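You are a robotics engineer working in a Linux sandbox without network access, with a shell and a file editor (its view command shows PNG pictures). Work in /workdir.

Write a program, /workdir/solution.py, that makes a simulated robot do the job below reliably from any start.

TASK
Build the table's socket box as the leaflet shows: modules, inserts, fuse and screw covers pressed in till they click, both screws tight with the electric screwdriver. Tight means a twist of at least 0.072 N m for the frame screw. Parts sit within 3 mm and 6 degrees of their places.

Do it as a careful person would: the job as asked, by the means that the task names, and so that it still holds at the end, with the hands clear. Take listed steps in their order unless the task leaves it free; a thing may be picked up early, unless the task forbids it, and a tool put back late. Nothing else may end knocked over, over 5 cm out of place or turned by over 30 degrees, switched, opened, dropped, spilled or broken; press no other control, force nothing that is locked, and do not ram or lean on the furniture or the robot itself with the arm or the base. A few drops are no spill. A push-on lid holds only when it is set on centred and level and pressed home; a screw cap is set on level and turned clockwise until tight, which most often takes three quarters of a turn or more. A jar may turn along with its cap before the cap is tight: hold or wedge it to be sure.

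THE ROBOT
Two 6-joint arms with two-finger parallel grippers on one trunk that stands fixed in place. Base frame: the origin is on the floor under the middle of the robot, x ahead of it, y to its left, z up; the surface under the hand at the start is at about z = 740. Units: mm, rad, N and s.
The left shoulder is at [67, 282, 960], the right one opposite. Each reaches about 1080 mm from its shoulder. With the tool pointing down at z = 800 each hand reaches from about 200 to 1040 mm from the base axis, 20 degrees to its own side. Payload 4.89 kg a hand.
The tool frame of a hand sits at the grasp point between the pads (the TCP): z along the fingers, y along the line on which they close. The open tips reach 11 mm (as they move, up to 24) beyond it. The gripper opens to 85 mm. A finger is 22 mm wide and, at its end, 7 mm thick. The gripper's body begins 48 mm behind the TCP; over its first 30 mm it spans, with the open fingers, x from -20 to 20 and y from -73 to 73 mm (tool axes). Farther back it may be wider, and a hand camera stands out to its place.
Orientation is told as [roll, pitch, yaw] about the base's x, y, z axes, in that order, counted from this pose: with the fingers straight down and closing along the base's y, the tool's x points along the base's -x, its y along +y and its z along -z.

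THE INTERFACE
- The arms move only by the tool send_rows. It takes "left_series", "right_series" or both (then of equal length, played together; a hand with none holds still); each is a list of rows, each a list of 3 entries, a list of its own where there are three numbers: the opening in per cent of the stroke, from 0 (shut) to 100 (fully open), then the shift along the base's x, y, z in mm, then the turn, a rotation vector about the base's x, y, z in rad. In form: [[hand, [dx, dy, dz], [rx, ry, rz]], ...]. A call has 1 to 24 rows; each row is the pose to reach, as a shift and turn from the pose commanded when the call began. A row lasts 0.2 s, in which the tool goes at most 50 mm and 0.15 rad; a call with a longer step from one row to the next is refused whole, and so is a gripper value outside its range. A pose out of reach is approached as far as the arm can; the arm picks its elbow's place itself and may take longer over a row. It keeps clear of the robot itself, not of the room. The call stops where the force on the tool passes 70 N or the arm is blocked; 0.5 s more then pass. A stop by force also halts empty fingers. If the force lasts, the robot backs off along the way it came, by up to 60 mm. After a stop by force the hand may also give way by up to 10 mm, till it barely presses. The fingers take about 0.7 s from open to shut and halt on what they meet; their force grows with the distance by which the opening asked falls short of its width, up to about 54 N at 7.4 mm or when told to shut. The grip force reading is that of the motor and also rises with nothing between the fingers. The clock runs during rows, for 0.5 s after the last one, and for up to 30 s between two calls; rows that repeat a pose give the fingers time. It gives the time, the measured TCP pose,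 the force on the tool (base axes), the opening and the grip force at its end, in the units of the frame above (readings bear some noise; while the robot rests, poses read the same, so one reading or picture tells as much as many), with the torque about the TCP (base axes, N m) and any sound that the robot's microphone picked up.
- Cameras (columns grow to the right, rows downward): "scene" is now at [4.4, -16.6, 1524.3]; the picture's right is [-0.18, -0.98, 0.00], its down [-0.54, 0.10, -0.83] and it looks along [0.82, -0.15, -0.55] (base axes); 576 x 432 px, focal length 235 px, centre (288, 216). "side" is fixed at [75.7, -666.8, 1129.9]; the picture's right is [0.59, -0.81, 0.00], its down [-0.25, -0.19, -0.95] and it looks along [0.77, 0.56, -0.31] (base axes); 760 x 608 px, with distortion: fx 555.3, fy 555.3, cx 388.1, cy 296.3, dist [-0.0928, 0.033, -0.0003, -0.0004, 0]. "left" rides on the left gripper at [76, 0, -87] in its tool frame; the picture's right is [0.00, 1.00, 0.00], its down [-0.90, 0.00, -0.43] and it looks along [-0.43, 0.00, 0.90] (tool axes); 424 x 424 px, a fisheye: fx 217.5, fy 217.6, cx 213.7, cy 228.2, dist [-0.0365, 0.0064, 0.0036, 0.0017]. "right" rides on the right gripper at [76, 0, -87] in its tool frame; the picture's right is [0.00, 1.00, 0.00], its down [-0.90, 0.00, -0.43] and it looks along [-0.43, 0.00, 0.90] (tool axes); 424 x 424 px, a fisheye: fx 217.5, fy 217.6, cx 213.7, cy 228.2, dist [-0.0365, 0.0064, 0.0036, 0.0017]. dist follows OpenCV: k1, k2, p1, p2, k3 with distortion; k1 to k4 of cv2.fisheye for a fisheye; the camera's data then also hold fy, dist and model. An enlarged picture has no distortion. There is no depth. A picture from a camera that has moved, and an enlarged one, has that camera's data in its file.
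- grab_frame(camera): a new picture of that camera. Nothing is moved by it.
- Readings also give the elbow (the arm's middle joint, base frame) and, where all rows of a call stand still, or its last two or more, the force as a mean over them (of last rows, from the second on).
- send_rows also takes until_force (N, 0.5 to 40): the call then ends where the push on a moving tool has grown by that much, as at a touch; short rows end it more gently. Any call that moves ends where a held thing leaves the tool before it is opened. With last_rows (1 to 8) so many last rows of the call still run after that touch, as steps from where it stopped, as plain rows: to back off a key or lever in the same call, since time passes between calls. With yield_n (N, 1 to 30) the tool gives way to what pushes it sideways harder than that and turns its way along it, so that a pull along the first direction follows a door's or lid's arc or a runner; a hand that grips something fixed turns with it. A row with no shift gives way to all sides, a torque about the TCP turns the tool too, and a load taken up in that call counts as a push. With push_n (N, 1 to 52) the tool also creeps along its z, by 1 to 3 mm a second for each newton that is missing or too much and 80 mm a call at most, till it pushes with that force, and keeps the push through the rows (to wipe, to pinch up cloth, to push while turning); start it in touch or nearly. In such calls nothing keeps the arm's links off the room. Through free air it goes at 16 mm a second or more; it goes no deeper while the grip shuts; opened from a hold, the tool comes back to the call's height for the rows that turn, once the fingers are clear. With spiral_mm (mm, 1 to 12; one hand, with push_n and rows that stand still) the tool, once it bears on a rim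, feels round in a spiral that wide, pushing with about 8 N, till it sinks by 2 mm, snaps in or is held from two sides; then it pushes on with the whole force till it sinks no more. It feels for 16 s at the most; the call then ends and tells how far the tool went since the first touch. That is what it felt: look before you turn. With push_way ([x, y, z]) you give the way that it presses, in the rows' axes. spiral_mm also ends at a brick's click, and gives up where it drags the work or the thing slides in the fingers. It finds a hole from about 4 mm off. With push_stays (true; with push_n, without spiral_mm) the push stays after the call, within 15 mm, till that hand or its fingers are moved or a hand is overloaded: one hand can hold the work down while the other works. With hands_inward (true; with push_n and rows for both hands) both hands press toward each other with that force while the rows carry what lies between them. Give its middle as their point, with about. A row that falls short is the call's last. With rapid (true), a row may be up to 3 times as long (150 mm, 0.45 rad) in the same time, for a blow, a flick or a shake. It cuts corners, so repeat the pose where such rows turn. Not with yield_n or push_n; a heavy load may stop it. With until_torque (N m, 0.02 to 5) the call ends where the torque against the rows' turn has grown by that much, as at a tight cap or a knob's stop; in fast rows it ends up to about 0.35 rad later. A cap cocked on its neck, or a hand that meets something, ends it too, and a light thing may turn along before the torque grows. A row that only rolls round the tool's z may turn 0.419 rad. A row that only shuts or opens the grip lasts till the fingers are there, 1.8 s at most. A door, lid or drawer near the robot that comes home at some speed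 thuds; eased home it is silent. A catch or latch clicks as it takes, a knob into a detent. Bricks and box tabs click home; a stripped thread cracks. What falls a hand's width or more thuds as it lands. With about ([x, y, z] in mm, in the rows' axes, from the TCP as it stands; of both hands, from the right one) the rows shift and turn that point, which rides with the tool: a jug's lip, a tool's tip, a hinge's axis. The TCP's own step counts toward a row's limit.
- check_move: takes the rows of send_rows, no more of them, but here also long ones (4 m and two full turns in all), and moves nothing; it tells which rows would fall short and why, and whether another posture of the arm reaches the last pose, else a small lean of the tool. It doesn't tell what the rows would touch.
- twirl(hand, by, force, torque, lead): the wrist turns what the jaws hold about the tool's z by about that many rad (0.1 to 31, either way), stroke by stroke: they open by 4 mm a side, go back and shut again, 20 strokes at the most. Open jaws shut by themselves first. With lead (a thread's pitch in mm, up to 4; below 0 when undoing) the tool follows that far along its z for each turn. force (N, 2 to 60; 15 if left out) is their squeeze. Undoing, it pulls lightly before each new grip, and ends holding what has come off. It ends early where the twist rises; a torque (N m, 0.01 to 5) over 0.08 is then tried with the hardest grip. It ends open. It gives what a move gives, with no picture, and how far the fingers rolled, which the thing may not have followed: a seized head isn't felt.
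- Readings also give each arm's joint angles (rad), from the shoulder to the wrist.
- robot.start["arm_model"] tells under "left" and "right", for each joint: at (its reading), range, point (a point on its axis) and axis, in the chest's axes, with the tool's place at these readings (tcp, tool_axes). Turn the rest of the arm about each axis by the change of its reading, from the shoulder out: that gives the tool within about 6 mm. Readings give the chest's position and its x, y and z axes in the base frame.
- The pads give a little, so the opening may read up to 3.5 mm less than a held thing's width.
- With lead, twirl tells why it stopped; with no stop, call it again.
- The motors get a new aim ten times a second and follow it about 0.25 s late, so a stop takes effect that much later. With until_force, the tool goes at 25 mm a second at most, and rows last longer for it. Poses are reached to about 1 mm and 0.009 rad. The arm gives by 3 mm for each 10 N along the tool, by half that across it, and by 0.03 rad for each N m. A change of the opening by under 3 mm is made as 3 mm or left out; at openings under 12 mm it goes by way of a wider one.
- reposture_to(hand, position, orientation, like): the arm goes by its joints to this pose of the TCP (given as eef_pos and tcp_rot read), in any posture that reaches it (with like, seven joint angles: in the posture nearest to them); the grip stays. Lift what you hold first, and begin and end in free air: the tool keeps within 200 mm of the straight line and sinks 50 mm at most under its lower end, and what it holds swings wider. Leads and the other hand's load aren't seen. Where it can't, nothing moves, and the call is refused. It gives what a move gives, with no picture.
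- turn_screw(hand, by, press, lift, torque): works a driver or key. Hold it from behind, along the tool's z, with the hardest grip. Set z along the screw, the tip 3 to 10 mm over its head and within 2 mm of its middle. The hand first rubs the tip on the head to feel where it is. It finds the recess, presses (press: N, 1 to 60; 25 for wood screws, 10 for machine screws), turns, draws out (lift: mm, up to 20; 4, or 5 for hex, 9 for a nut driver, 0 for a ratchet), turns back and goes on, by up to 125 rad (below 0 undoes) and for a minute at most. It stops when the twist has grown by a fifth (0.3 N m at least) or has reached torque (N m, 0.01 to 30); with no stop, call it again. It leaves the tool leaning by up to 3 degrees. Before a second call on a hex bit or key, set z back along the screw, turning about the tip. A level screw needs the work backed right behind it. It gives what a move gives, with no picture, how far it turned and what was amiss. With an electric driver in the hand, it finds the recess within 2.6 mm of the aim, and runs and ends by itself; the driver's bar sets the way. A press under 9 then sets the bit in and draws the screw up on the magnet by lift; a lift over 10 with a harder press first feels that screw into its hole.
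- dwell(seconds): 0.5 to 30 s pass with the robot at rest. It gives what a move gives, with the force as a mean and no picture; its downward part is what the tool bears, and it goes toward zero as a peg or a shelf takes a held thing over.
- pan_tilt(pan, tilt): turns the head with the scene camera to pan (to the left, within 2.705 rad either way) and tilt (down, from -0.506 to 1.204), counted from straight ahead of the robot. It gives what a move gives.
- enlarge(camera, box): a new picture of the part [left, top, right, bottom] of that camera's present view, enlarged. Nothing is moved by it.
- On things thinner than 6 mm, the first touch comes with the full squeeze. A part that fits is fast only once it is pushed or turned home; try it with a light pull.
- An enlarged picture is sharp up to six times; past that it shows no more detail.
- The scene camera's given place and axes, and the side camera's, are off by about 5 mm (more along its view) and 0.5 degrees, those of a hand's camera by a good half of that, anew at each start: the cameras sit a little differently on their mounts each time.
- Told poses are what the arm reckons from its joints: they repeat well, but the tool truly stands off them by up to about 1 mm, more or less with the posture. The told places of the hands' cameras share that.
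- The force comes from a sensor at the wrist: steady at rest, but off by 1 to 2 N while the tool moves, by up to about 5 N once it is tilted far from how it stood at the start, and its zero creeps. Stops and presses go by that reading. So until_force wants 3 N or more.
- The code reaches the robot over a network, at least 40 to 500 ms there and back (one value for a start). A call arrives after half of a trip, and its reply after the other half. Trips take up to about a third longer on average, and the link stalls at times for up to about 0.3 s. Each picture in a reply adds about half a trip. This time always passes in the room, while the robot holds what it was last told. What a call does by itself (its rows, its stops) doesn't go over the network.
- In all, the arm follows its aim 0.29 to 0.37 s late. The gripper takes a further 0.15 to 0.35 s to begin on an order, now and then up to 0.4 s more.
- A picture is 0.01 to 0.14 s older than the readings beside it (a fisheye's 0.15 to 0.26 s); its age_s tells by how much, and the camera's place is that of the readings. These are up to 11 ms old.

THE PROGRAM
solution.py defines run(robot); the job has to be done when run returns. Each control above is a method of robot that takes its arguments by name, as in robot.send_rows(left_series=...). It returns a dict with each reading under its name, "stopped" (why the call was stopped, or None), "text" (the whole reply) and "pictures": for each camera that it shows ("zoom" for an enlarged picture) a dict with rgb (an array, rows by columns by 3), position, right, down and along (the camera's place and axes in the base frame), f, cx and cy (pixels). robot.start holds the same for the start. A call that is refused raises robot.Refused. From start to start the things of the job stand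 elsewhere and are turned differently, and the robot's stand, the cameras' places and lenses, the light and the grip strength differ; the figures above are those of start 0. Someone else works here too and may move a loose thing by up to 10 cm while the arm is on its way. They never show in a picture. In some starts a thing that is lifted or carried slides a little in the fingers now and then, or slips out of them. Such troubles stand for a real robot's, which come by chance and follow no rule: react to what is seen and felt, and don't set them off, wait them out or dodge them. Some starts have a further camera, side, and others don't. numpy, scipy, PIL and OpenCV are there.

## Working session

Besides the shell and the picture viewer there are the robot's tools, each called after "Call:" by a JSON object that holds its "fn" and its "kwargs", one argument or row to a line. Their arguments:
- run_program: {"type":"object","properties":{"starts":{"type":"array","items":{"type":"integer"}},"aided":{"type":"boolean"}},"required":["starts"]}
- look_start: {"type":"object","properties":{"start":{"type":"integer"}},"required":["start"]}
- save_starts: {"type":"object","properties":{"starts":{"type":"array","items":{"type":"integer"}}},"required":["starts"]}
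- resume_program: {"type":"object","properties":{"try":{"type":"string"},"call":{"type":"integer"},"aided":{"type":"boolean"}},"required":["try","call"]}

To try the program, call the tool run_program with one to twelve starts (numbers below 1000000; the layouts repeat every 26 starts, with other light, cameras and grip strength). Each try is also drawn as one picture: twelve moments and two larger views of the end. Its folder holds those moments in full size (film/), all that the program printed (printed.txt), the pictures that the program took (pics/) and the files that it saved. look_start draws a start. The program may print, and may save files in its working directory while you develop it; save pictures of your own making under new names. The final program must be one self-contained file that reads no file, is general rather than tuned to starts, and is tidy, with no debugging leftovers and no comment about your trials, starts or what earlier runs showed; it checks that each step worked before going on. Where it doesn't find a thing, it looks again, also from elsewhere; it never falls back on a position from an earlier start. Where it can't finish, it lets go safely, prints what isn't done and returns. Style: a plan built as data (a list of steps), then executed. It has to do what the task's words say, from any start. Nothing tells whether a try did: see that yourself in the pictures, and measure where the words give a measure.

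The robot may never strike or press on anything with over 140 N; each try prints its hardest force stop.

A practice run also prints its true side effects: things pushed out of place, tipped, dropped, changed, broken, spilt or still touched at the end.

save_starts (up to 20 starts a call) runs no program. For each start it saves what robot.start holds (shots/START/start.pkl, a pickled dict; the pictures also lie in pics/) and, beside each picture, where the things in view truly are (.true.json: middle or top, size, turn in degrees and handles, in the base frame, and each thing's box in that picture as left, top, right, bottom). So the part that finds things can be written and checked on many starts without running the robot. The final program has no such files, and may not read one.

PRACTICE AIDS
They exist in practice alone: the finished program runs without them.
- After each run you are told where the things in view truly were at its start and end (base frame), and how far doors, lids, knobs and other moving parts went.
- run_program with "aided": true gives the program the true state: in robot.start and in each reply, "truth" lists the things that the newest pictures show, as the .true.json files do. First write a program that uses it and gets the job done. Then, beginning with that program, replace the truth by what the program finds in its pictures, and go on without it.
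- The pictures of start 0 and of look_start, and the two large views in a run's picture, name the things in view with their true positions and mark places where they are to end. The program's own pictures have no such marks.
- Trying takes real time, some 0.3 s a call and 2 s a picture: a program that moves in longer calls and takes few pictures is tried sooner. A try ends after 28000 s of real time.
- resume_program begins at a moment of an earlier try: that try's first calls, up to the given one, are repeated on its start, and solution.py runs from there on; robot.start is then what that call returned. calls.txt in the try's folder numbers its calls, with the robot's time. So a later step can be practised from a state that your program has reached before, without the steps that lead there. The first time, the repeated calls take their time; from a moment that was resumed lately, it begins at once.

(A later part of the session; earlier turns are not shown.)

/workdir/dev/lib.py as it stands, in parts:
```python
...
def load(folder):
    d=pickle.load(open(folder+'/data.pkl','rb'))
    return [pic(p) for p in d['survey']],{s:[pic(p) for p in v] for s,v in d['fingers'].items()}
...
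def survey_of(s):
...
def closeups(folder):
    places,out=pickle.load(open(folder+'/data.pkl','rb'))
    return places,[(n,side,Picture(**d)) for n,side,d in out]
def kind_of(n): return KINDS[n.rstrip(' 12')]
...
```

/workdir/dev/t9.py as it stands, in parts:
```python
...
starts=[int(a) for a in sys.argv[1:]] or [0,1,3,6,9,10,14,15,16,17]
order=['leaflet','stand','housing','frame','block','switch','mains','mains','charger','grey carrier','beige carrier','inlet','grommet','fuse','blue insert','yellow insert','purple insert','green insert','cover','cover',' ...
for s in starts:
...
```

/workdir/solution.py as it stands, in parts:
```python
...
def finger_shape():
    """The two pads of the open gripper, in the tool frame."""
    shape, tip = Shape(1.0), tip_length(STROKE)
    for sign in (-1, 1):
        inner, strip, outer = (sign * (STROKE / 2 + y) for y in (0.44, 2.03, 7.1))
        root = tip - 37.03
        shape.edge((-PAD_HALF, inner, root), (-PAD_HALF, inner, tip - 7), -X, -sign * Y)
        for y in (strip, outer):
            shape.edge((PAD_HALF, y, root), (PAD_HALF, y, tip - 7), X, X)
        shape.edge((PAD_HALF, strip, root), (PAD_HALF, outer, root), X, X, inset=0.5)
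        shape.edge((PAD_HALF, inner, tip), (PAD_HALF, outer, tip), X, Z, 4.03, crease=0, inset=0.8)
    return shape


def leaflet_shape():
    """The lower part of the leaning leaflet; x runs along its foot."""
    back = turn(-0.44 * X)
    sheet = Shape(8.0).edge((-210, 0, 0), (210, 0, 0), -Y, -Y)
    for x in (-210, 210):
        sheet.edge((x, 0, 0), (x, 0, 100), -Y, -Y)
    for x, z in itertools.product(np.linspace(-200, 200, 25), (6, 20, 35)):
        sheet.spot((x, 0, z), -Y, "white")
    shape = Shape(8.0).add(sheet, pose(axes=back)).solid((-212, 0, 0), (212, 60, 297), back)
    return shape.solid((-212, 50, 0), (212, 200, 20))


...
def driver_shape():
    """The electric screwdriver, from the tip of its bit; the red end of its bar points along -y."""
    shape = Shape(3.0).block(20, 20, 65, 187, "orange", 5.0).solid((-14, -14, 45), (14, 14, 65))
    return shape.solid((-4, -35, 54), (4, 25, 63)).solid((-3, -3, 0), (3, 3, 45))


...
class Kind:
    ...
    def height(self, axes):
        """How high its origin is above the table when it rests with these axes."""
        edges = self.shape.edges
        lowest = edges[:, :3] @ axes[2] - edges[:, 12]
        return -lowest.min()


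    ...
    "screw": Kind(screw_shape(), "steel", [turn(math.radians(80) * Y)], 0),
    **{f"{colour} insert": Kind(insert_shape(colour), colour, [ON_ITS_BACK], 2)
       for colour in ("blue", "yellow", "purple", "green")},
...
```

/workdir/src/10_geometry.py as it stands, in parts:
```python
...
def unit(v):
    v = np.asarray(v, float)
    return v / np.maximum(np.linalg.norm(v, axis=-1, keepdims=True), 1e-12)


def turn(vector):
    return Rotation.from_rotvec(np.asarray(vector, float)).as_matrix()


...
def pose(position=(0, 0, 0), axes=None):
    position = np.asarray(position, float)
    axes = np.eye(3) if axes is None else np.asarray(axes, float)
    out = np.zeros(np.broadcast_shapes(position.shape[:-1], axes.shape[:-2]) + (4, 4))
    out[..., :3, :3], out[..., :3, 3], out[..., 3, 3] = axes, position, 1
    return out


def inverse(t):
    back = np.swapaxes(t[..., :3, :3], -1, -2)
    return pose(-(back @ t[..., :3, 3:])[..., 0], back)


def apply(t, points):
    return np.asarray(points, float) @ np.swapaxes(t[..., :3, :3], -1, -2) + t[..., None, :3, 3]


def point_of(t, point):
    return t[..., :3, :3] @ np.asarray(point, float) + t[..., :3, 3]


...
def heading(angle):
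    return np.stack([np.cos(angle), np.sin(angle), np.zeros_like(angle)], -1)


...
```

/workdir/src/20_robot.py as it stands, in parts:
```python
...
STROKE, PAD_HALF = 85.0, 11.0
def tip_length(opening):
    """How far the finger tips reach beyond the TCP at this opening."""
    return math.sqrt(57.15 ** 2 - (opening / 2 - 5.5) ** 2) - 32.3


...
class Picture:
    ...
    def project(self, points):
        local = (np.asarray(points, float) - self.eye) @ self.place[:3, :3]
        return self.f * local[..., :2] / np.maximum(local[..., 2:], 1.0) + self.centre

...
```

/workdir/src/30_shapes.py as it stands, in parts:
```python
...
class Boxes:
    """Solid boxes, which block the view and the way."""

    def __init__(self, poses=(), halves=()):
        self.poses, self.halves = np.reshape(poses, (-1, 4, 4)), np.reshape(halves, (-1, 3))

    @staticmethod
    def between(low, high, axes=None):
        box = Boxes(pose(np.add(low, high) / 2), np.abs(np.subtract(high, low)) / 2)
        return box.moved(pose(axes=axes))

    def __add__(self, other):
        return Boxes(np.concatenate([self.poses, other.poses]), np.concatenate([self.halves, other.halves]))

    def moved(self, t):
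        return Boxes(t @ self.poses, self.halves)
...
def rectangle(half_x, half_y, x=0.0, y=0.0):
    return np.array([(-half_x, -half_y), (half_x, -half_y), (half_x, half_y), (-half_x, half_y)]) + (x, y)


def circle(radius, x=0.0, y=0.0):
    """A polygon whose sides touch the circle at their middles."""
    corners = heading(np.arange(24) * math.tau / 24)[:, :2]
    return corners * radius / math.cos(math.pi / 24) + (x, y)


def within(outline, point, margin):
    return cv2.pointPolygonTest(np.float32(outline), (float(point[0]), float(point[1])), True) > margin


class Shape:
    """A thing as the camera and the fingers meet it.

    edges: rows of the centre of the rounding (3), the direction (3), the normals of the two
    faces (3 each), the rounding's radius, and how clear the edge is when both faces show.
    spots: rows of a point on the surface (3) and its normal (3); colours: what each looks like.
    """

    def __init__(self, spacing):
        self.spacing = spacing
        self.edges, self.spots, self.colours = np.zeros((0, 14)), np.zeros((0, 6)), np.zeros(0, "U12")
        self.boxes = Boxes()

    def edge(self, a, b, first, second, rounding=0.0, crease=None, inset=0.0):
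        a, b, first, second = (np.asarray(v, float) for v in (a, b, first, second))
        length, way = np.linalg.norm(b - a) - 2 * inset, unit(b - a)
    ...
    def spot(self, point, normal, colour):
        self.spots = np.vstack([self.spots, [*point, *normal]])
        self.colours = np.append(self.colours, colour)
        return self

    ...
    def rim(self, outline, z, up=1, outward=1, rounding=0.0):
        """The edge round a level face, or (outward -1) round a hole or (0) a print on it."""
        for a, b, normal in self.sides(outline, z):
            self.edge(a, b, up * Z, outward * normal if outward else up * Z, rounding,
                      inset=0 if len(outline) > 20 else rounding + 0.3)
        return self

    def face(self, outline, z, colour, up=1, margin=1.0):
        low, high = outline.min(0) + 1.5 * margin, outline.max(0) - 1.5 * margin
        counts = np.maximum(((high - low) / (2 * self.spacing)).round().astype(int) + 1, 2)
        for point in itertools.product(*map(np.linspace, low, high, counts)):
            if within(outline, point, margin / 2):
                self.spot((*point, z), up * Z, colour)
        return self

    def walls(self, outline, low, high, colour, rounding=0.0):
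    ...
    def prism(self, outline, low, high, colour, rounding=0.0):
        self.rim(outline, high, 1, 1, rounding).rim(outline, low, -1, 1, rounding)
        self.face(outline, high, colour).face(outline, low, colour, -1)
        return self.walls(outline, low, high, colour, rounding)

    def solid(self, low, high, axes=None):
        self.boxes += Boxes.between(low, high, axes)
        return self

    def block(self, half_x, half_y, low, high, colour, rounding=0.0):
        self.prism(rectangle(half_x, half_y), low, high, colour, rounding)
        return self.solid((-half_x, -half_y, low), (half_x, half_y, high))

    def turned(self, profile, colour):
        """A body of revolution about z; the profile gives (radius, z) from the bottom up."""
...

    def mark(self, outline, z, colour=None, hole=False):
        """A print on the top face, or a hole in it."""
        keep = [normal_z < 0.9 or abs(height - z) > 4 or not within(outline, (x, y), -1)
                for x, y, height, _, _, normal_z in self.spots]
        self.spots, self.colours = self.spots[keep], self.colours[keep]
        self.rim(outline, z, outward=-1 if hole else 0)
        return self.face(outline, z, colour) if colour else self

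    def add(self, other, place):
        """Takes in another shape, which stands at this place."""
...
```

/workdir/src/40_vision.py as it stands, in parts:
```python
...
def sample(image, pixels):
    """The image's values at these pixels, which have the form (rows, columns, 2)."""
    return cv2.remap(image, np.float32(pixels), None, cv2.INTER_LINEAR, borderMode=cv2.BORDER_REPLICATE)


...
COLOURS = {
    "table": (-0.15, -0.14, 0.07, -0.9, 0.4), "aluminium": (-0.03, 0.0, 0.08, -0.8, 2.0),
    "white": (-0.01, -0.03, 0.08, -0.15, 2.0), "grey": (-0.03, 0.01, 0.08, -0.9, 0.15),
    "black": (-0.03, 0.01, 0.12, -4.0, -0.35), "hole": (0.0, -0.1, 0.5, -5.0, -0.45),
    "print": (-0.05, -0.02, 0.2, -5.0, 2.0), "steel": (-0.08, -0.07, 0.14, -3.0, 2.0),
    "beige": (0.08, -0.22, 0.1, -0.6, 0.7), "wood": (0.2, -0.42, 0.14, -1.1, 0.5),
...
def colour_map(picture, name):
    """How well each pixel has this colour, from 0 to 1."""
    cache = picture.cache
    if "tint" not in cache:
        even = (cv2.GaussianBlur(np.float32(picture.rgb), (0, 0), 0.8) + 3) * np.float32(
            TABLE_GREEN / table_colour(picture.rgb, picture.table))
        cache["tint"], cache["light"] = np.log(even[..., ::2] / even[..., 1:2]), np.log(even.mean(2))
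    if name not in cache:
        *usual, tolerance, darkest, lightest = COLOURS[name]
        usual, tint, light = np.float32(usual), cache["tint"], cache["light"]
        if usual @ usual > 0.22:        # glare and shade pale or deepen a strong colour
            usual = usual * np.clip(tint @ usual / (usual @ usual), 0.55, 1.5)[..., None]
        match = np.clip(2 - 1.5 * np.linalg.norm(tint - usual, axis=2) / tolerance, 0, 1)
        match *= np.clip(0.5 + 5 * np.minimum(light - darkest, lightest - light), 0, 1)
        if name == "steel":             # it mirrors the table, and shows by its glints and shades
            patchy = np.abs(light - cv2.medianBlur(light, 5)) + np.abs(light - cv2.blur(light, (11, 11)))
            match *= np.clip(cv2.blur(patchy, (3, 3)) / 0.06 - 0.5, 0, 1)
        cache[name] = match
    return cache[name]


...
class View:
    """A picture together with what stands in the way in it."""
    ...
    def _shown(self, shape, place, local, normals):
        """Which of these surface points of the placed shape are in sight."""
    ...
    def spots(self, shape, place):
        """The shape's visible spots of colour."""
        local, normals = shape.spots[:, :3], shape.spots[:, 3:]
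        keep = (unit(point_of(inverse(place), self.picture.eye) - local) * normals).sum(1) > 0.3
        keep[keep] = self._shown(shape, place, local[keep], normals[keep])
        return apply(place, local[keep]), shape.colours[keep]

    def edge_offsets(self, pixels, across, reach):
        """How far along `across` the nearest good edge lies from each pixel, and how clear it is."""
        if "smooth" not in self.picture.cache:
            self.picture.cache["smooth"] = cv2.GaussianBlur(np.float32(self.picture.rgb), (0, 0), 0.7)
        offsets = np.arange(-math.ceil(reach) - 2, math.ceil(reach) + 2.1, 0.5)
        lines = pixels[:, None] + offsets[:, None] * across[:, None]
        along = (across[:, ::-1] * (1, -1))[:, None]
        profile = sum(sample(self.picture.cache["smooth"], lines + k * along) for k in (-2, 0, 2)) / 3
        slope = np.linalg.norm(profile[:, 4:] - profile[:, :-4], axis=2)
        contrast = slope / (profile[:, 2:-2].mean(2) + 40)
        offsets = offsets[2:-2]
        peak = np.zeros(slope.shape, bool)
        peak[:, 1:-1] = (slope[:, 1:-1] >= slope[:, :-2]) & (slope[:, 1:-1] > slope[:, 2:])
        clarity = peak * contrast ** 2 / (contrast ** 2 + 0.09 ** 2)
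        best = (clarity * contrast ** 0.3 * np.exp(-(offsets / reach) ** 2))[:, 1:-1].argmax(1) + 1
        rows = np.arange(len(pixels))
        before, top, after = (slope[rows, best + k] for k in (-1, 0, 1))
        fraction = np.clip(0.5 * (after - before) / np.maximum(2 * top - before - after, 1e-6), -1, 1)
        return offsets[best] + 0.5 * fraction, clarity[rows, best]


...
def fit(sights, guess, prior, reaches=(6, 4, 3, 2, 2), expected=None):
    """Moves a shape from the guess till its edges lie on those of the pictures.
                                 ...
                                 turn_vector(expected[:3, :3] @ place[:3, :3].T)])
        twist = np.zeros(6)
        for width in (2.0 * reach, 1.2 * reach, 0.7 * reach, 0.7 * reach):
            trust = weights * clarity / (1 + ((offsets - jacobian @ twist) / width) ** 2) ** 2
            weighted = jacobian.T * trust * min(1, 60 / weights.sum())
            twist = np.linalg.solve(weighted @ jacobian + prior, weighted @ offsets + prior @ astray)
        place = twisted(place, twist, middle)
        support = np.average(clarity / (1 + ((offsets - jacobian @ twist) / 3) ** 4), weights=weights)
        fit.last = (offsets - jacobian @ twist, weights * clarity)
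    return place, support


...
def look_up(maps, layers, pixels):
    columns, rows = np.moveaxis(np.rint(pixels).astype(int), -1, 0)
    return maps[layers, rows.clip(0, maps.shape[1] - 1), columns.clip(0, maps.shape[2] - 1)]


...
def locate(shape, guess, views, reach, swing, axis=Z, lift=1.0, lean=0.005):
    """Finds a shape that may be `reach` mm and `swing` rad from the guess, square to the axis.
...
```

View /workdir/pics/m.png

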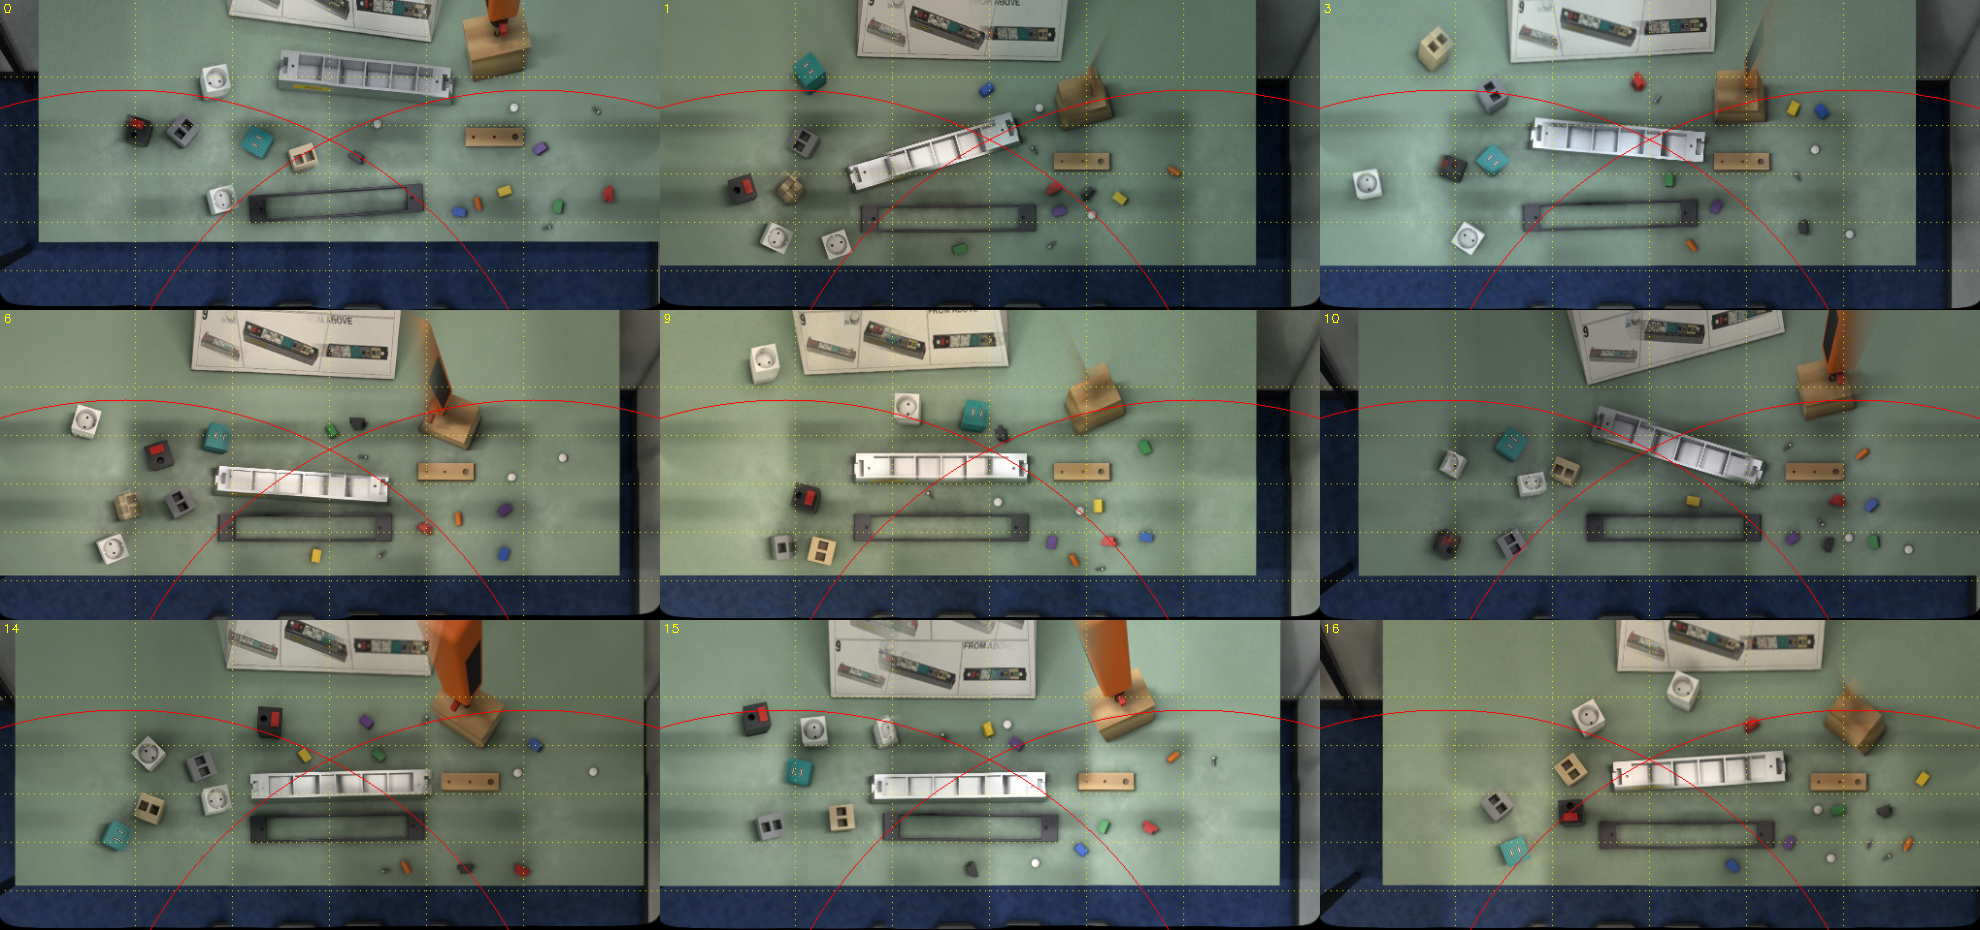

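```bash
cd /workdir && cat > dev/t15.py <<'EOF'
exec(open('/workdir/dev/lib.py').read())
def rect(p,P,o,u,v,w,h,k=6):
    uu,vv=np.meshgrid(np.arange(-w*k,w*k)/k,np.arange(-h*k,h*k)/k)
    pts=apply(P,(np.array(o)+uu[...,None]*u-vv[...,None]*v).reshape(-1,3))
    im=sample(p.rgb,p.project(pts).reshape(uu.shape+(2,))).copy()
    im[::10*k,::3]=255; im[::3,::10*k]=255
    return im
ims=[]
S=survey_of(0); F=pickle.load(open('dev/found0.pkl','rb')); print(type(F), list(F)[:3])
H=F['housing']; H=H[0] if isinstance(H,tuple) else H
if H[1,0]>0: H=H@pose(axes=turn(math.pi*Z))
ims.append(rect(S[9],H,(-100,-28,0),X,Z,80,30))
places,O=closeups('runs/014_start6')
for n,s,p in O:
    if n=='mains 1':
        P,_=locate(kind_of(n).shape,places[n],[View(p)],4,0.1); 
        ims.append(np.hstack([rect(p,P,(0,0,z),X,Y,20,20,4) for z in (14,12,10,8,6,4)]))
    if n=='charger' :
        P,_=locate(kind_of(n).shape,places[n],[View(p)],4,0.1); c=rect(p,P,(0,0,22),X,Y,20,20,6)
ims.append(c)
cv2.imwrite('pics/m.png',np.vstack([np.pad(i,((0,4),(0,960-i.shape[1]),(0,0))) for i in ims])[:,:,::-1])
EOF
python3 dev/t15.py
```

```text
<class 'list'> [('leaflet', array([[  -0.13,    0.99,    0.  , 1102.71],
       [  -0.99,   -0.13,   -0.  ,   -1.21],
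       [  -0.  ,   -0.  ,    1.  ,  742.04],
       [   0.  ,    0.  ,    0.  ,    1.  ]]), 0.9415644841083416), ('stand', array([[  -0.22,   -0.98,    0.  , 1033.36],
       [   0.98,   -0.22,    0.  , -343.15],
       [  -0.  ,    0.  ,    1.  ,  772.26],
       [   0.  ,    0.  ,    0.  ,    1.  ]]), 0.6182918318392879), ('housing', array([[  0.09,  -1.  ,  -0.  , 986.87],
       [  1.  ,   0.09,  -0.  , -75.96],
       [  0.  ,  -0.  ,   1.  , 759.22],
       [  0.  ,   0.  ,   0.  ,   1.  ]]), 0.9486336153881845)]Traceback (most recent call last):
  File "/workdir/dev/t15.py", line 10, in <module>
    H=F['housing']; H=H[0] if isinstance(H,tuple) else H
      ~^^^^^^^^^^^
TypeError: list indices must be integers or slices, not str
```

View /workdir/pics/m.png

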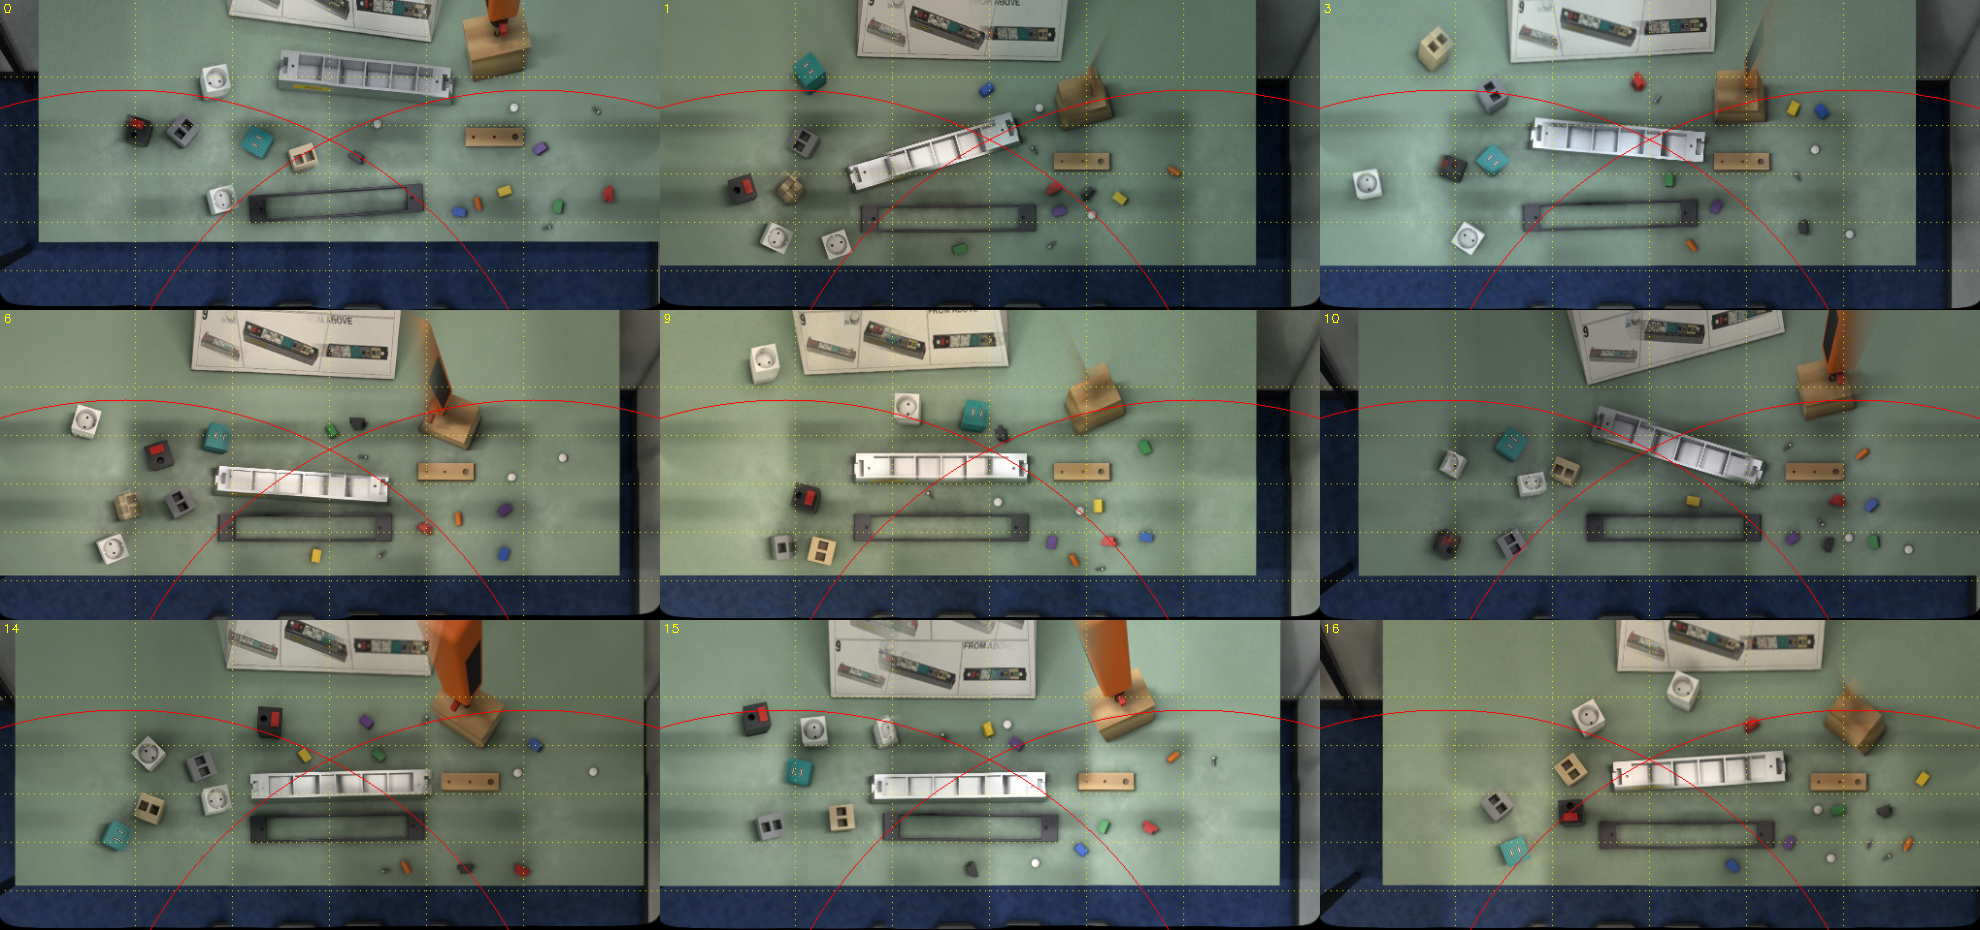

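```bash
cd /workdir && sed -i "s/print(type(F), list(F)\[:3\])//; s/^H=F\['housing'\].*/H=F[2][1]/" dev/t15.py && python3 dev/t15.py
```

```text
(no output)
```

View /workdir/pics/m.png

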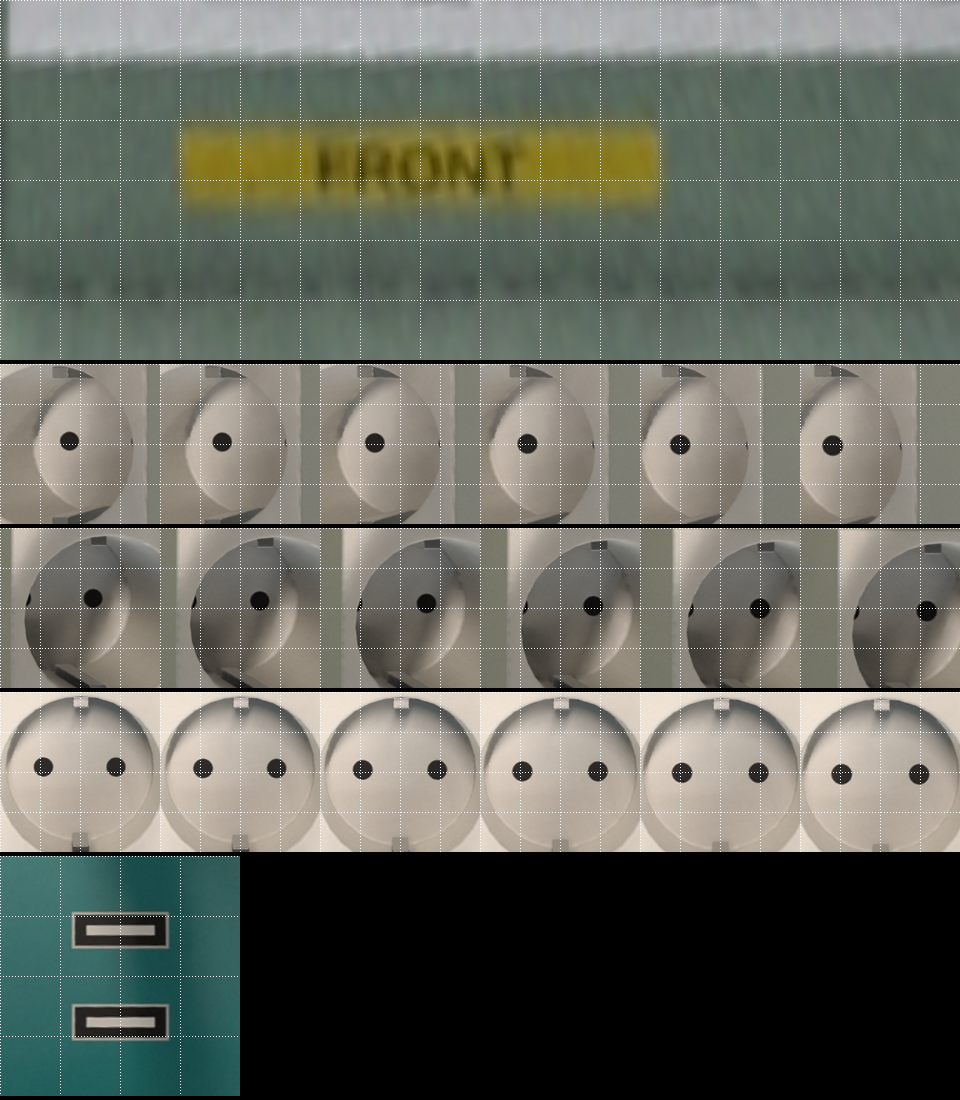

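```bash
cd /workdir && cat > src/35_parts.py <<'EOF'


# ----------------------------------------------------------------------------
# The parts. Each stands in its own frame as it does in the finished box:
# x to the right as seen from the FRONT label, z up, the origin in its middle
# ----------------------------------------------------------------------------

BAYS = 49.0 * (np.arange(6) - 2.5)
SCREW_X, POCKET_X, FUSE_X, SLOT_X = 155.0, 10.5, 11.0, 173.5


def housing_shape():
    end = np.array([(179, -28), (179, -10.5), (173.5, -10.5), (173.5, -15.5), (164.5, -15.5),
                    (164.5, 15.5), (173.5, 15.5), (173.5, 10.5), (179, 10.5), (179, 28)])
    outline = np.vstack([end, -end])
    shape = Shape(2.0).solid((-179, -28, -20), (179, 28, -12))
    for a, b, normal in shape.sides(outline, 20):
        shape.edge(a, b, Z, normal, inset=0.3)
    shape.walls(rectangle(179, 28), -20, 20, None).face(outline, 20, "aluminium")
    for x in BAYS:
        shape.mark(rectangle(23, 23, x), 20, "aluminium", hole=True)
    for x in BAYS[1:] - 24.5:
        shape.solid((x - 1.5, -28, -20), (x + 1.5, 28, 20))
    for sign in (-1, 1):
        shape.mark(circle(2.7, sign * SCREW_X), 20, hole=True)
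        shape.solid((-179, sign * 23, -20), (179, sign * 28, 20))
        shape.solid((sign * 145.5, -28, -20), (sign * 179, 28, 20))
    for x in (-145, -139, -133, -87, -81, -75):
        shape.tell((x, -28, 2.5), -Y, "yellow").tell((-x, 28, 2.5), Y, "not yellow")
    return shape


def frame_shape():
    shape = Shape(2.0).prism(rectangle(179, 28), -5.5, 5.5, "black", 0.6)
    window = rectangle(146.5, 23.4)
    shape.mark(window, 5.5, hole=True).rim(window, -5.5, -1, -1)
    for sign in (-1, 1):
        shape.mark(circle(3.25, sign * SCREW_X), 5.5, hole=True)
        shape.solid((-179, sign * 23.4, -5.5), (179, sign * 28, 5.5))
        shape.solid((sign * 146.5, -28, -5.5), (sign * 179, 28, 5.5))
        for x in np.linspace(-140, 140, 40):
            shape.spot((x, sign * 25.6, 5.5), Z, "black")
    return shape


def module_shape(colour):
    shape, top, foot = Shape(2.0), rectangle(22.5, 22.5), rectangle(22.2, 22.2)
    shape.rim(top, 22, rounding=0.3).face(top, 22, colour).walls(top, -6.5, 22, colour, 0.3)
    shape.rim(foot, -22, -1, 1, 1.8).face(foot, -22, colour, -1).walls(foot, -22, -6.5, colour, 1.8)
    return shape.solid((-22.2, -22.2, -22), (22.2, 22.2, 6)).solid((-22.5, -22.5, -6.5), (22.5, 22.5, 22))


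def switch_shape():
    shape = module_shape("black").mark(rectangle(7, 13, -10.3), 25, "red")
    return shape.mark(circle(6.5, FUSE_X), 22, hole=True).solid((-17.3, -13, 22), (-3.3, 13, 25))


def mains_shape():
    shape = module_shape("white").mark(circle(19.5), 22, "white", hole=True)
    shape.boxes = Boxes.between((-22.2, -22.2, -22), (22.2, 22.2, 6.5))
    for angle in np.arange(4) * math.pi / 2:
        shape.solid((19.5, -22.5, -6.5), (22.5, 22.5, 22), turn(angle * Z))
        shape.solid((19.5, -8, 6.5), (23.5, 8, 22), turn((angle + math.pi / 4) * Z))
        shape.tell(9.5 * heading(angle) + 6.5 * Z, Z, "white" if angle % math.pi else "hole")
    return shape


def charger_shape():
    shape = module_shape("teal")
    for y in (-7.7, 7.7):
        shape.mark(rectangle(8, 3, 0, y), 22, "not teal").tell((0, y, 22), Z, "not teal").tell((y, 0, 22), Z, "teal")
    return shape


def carrier_shape(colour):
    shape = module_shape(colour)
    for x in (-POCKET_X, POCKET_X):
        shape.mark(rectangle(7.95, 8.95, x), 22, "hole", hole=True)
    return shape


def tee_shape(colour):
    half = np.array([(-8.5, -15), (-0.5, -15), (-0.5, -10), (8.5, -10)])
    shape = Shape(1.2).prism(np.vstack([half, half[::-1] * (1, -1)]), -13, 13, colour, 1.0)
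    return shape.solid((-8.5, -15, -13), (-0.5, 15, 13)).solid((-0.5, -10, -13), (8.5, 10, 13))


def insert_shape(colour):
    shape = Shape(1.2).block(7.5, 8.5, -13, 13, colour, 0.9).blank(rectangle(6, 7), 13)
    for x, y in rectangle(1.0, 1.5):
        shape.tell((x, y, 13), Z, "not " + colour).tell((x, y, -13), -Z, colour)
    return shape


def fuse_shape():
    shape = Shape(1.2).turned([(2.7, -12), (4.7, -12), (6, -10.2), (6, 13), (5, 14), (0, 14)], "orange")
    shape.turned([(0, -14), (1.7, -14), (2.7, -13), (2.7, -12)], "steel")
    for x, y in rectangle(0.8, 0.8):
        shape.tell((x, y, 14), Z, "orange").tell((x, y, -14), -Z, "not orange")
    return shape


def screw_shape():
    profile = [(0, -10), (1.6, -10), (2.4, -9), (2.4, 5.8), (4.5, 5.8), (4.5, 8.5), (3.5, 9.5), (0, 9.5)]
    return Shape(0.8).turned(profile, "steel")


def cover_shape():
    return Shape(0.8).turned([(0, -5), (7.6, -5), (7.6, -1.71), (7.7, -1.7), (7.7, 3.5), (4.6, 4.6), (0, 5)], "white")


def finger_shape():
    """The two pads of the open gripper, in the tool frame."""
    shape, tip = Shape(1.0), tip_length(STROKE)
    for sign in (-1, 1):
        inner, strip, outer = (sign * (STROKE / 2 + y) for y in (0.44, 2.03, 7.1))
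        root = tip - 37.03
        shape.edge((-PAD_HALF, inner, root), (-PAD_HALF, inner, tip - 7), -X, -sign * Y)
        for y in (strip, outer):
            shape.edge((PAD_HALF, y, root), (PAD_HALF, y, tip - 7), X, X)
        shape.edge((PAD_HALF, strip, root), (PAD_HALF, outer, root), X, X, inset=0.5)
        shape.edge((PAD_HALF, inner, tip), (PAD_HALF, outer, tip), X, Z, 4.03, crease=0, inset=0.8)
    return shape


def leaflet_shape():
    """The lower part of the leaning leaflet; x runs along its foot."""
    back = turn(-0.44 * X)
    sheet = Shape(8.0).edge((-210, 0, 0), (210, 0, 0), -Y, -Y)
    for x in (-210, 210):
        sheet.edge((x, 0, 0), (x, 0, 100), -Y, -Y)
    for x, z in itertools.product(np.linspace(-200, 200, 25), (6, 20, 35)):
        sheet.spot((x, 0, z), -Y, "white")
    shape = Shape(8.0).add(sheet, pose(axes=back)).solid((-212, 0, 0), (212, 60, 297), back)
    return shape.solid((-212, 50, 0), (212, 200, 20))


def block_shape():
    shape = Shape(3.0).block(57, 17.5, -7.5, 7.5, "wood")
    for x, radius in ((-41.3, 2.7), (0, 2.7), (41.3, 6.3)):
        shape.mark(circle(radius, x), 7.5, hole=True)
    return shape


def stand_shape():
    return Shape(3.0).block(52.5, 35, -35, 35, "wood", 0.3).mark(circle(5.3), 35, hole=True)


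BIT = 75.0      # how far the tip of the driver's bit lies under its body


def driver_shape():
    """The electric screwdriver, from the tip of its bit; the red end of its bar points along -y."""
    shape = Shape(2.0).block(20.9, 20.9, BIT, BIT + 108, "orange", 5.7)
    shape.turned([(3, BIT - 20), (12.5, BIT - 20), (14.5, BIT - 18), (14.5, BIT)], "black")
    shape.turned([(3, 10), (3, BIT - 20)], "steel")
    return shape.add(Shape(1.5).block(4, 10, BIT - 13.7, BIT - 5.3, "red", 0.6), pose([0, -21, 0]))


@dataclass
class Hold:
    """Two faces to grip: how far apart, where (a box between them), and how much of them (mm2)."""
    closing: np.ndarray
    width: float
    low: tuple
    high: tuple
    area: float
    cost: float = 0.0


UPRIGHT, ON_ITS_BACK, ON_ITS_SIDE = np.eye(3), turn(math.pi / 2 * Y), turn(math.pi / 2 * X)
END_FOR_END = turn(math.pi * X)


@dataclass(eq=False)
class Kind:
    """One kind of part."""
    shape: Shape
    colour: str
    symmetry: int = 1           # how many turns about its z leave it the same; 0 if it is round
    holds: tuple = ()
    rests: tuple = (UPRIGHT,)   # the ways in which it may be set down, the usual one first
    twin: np.ndarray = None     # a turn after which it looks much the same, but for its tells
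    sink: float = 0.0           # how far it goes down from the rim of its place till it is home
    guided: float = 0.0         # how far of that the fingers must take it

    def height(self, axes):
        """How high its origin is above the table when it rests with these axes."""
        edges = self.shape.edges
        return -(edges[:, :3] @ axes[2] - edges[:, 12]).min()

    def alike(self):
        """The turns that leave it the same."""
        count = self.symmetry or 24
        return pose(axes=turn(np.arange(count)[:, None] * math.tau / count * Z))


def module(shape, colour, symmetry=2):
    holds = (Hold(Y, 45, (-22, 0, -6), (22, 0, 22), 280), Hold(X, 45, (0, -22, -6), (0, 22, 22), 280))
    return Kind(shape, colour, symmetry, holds, twin=turn(math.pi / 2 * Z), sink=32, guided=16)


def tee(colour):
    holds = (Hold(X, 17, (0, -9, -12), (0, 9, 12), 170), Hold(Y, 30, (-8, 0, -12), (-1, 0, 12), 80, 0.1))
    return Kind(tee_shape(colour), colour, 1, holds, sink=26, guided=10)


def insert(colour):
    holds = (Hold(Y, 17, (-7, 0, -12), (7, 0, 12), 130), Hold(X, 15, (0, -8, -12), (0, 8, 12), 140),
             Hold(Z, 26, (-7, -8, 0), (7, 8, 0), 150))
    return Kind(insert_shape(colour), colour, 2, holds, (ON_ITS_BACK, UPRIGHT), END_FOR_END, sink=26, guided=9)


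KINDS = {
    "leaflet": Kind(leaflet_shape(), "white"),
    "stand": Kind(stand_shape(), "wood", 2),
    "block": Kind(block_shape(), "wood"),
    "driver": Kind(driver_shape(), "orange", 1, (Hold(X, 42, (0, -15, BIT + 62), (0, 15, BIT + 102), 600),)),
    "housing": Kind(housing_shape(), "aluminium", 1, twin=turn(math.pi * Z),
                    holds=(Hold(Y, 56, (-11, 0, -18), (11, 0, 20), 550), Hold(X, 3, (0, -12, -5), (0, 12, 20), 300, 0.5))),
    "frame": Kind(frame_shape(), "black", 2, (Hold(Y, 56, (-11, 0, -5), (11, 0, 5), 200),), sink=12, guided=12),
    "switch": module(switch_shape(), "black", 1),
    "mains": module(mains_shape(), "white"),
    "charger": module(charger_shape(), "teal"),
    "grey carrier": module(carrier_shape("grey"), "grey"),
    "beige carrier": module(carrier_shape("beige"), "beige"),
    "inlet": tee("black"),
    "grommet": tee("red"),
    "fuse": Kind(fuse_shape(), "orange", 0, (Hold(Y, 12, (0, 0, -10), (0, 0, 13), 11), Hold(Z, 28, (-2, -2, 0), (2, 2, 0), 25, 1.0)),
                 (ON_ITS_BACK,), END_FOR_END, sink=22, guided=8),
    "cover": Kind(cover_shape(), "white", 0, (Hold(Y, 15.4, (0, 0, -3), (0, 0, 3), 7),), sink=3.7, guided=3.7),
    "screw": Kind(screw_shape(), "steel", 0, (Hold(Y, 9, (0, 0, 5.5), (0, 0, 8.5), 4), Hold(Z, 19.5, (-1, -1, 0), (1, 1, 0), 9, 1.0)),
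                  (turn(math.radians(81) * Y),), sink=15.8, guided=4),
    **{f"{colour} insert": insert(colour) for colour in ("blue", "yellow", "purple", "green")},
}
EOF
python3 - <<'EOF'
import re
p='/workdir/src/30_shapes.py'; s=open(p).read()
s=s.replace('''    spots: rows of a point on the surface (3) and its normal (3); colours: what each looks like.
''','''    spots: rows of a point on the surface (3) and its normal (3); colours: what each looks like.
    tells: the point, normal and colour of those spots that show which way round it lies.
''')
s=s.replace('''        self.boxes = Boxes()

    def edge(''','''        self.boxes, self.tells = Boxes(), []

    def edge(''')
s=s.replace('''    @staticmethod
    def sides(''','''    def tell(self, point, normal, colour):
        self.tells.append((np.array(point, float), normal, colour))
        return self

    @staticmethod
    def sides(''')
s=s.replace('''    def mark(self, outline, z, colour=None, hole=False):
        """A print on the top face, or a hole in it."""
        keep = [normal_z < 0.9 or abs(height - z) > 4 or not within(outline, (x, y), -1)
                for x, y, height, _, _, normal_z in self.spots]
        self.spots, self.colours = self.spots[keep], self.colours[keep]
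        self.rim(outline, z, outward=-1 if hole else 0)
''','''    def blank(self, outline, z):
        """Leaves open what this part of the top face looks like."""
        keep = [normal_z < 0.9 or abs(height - z) > 4 or not within(outline, (x, y), -1)
                for x, y, height, _, _, normal_z in self.spots]
        self.spots, self.colours = self.spots[keep], self.colours[keep]
        return self

    def mark(self, outline, z, colour=None, hole=False):
        """A print on the top face, or a hole in it."""
        self.blank(outline, z).rim(outline, z, outward=-1 if hole else 0)
''')
open(p,'w').write(s)
p='/workdir/src/40_vision.py'; s=open(p).read()
s=s.replace('''    cache = picture.cache
    if "tint" not in cache:''','''    if name.startswith("not "):
        return 1 - colour_map(picture, name[4:])
    cache = picture.cache
    if "tint" not in cache:''')
s=s.replace('''    "print": (-0.05, -0.02, 0.2, -5.0, 2.0), "steel"''','''    "steel"''')
s=s.replace('''    def edge_offsets(''','''    def tells(self, shape, place):
        """For each of the shape's visible tells, how well it has its colour."""
        eye = point_of(inverse(place), self.picture.eye)
        return [look_up(colour_map(self.picture, colour)[None], 0, self.picture.project(point_of(place, point)))
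                for point, normal, colour in shape.tells
                if unit(eye - point) @ normal > 0.25 and self._shown(shape, place, point[None], normal[None])[0]]

    def edge_offsets(''')
s=s.replace("        fit.last = (offsets - jacobian @ twist, weights * clarity)\n","")
open(p,'w').write(s)
EOF
sed -n 1,200p dev/t9.py
```

```text
exec(open('/workdir/dev/lib.py').read())
starts=[int(a) for a in sys.argv[1:]] or [0,1,3,6,9,10,14,15,16,17]
order=['leaflet','stand','housing','frame','block','switch','mains','mains','charger','grey carrier','beige carrier','inlet','grommet','fuse','blue insert','yellow insert','purple insert','green insert','cover','cover','screw','screw']
for s in starts:
    S=survey_of(s); T=[true_pose(t) for t in truths(s)]
    known=Boxes(); out=[]; t0=time.time(); F=[]
    for name in order:
        k=KINDS[name]; P,score=TopView(S,known).find(k,k.rests[:1])
        if P is None: out.append(f'{name} NONE'); continue
        known+=k.shape.boxes.moved(P); F.append((name,P,score))
        if name=='stand': known+=Boxes.between((-22,-22,32),(22,22,190)).moved(P)
        e=[(np.linalg.norm((P-Q)[:2,3]),np.degrees(turn_vector(P[:3,:3]@Q[:3,:3].T)[2])) for n,Q in T if n==name]
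        d,a=min(e) if e else (None,None); per=180 if k.symmetry==2 else 360
        if d is not None and name!='cover' : a=(a+per/2)%per-per/2
        bad=d is not None and (d>2.5 or abs(a)>4 and name!='cover')
        out.append(f'{name.split()[0]} {score:.2f}'+(f'({d:.0f},{a:.0f})' if bad and not(name in('screw','cover') and d>20) else ''))
    print(s,round(time.time()-t0),' '.join(out),flush=True)
    pickle.dump(F,open(f'dev/found{s}.pkl','wb'))
```

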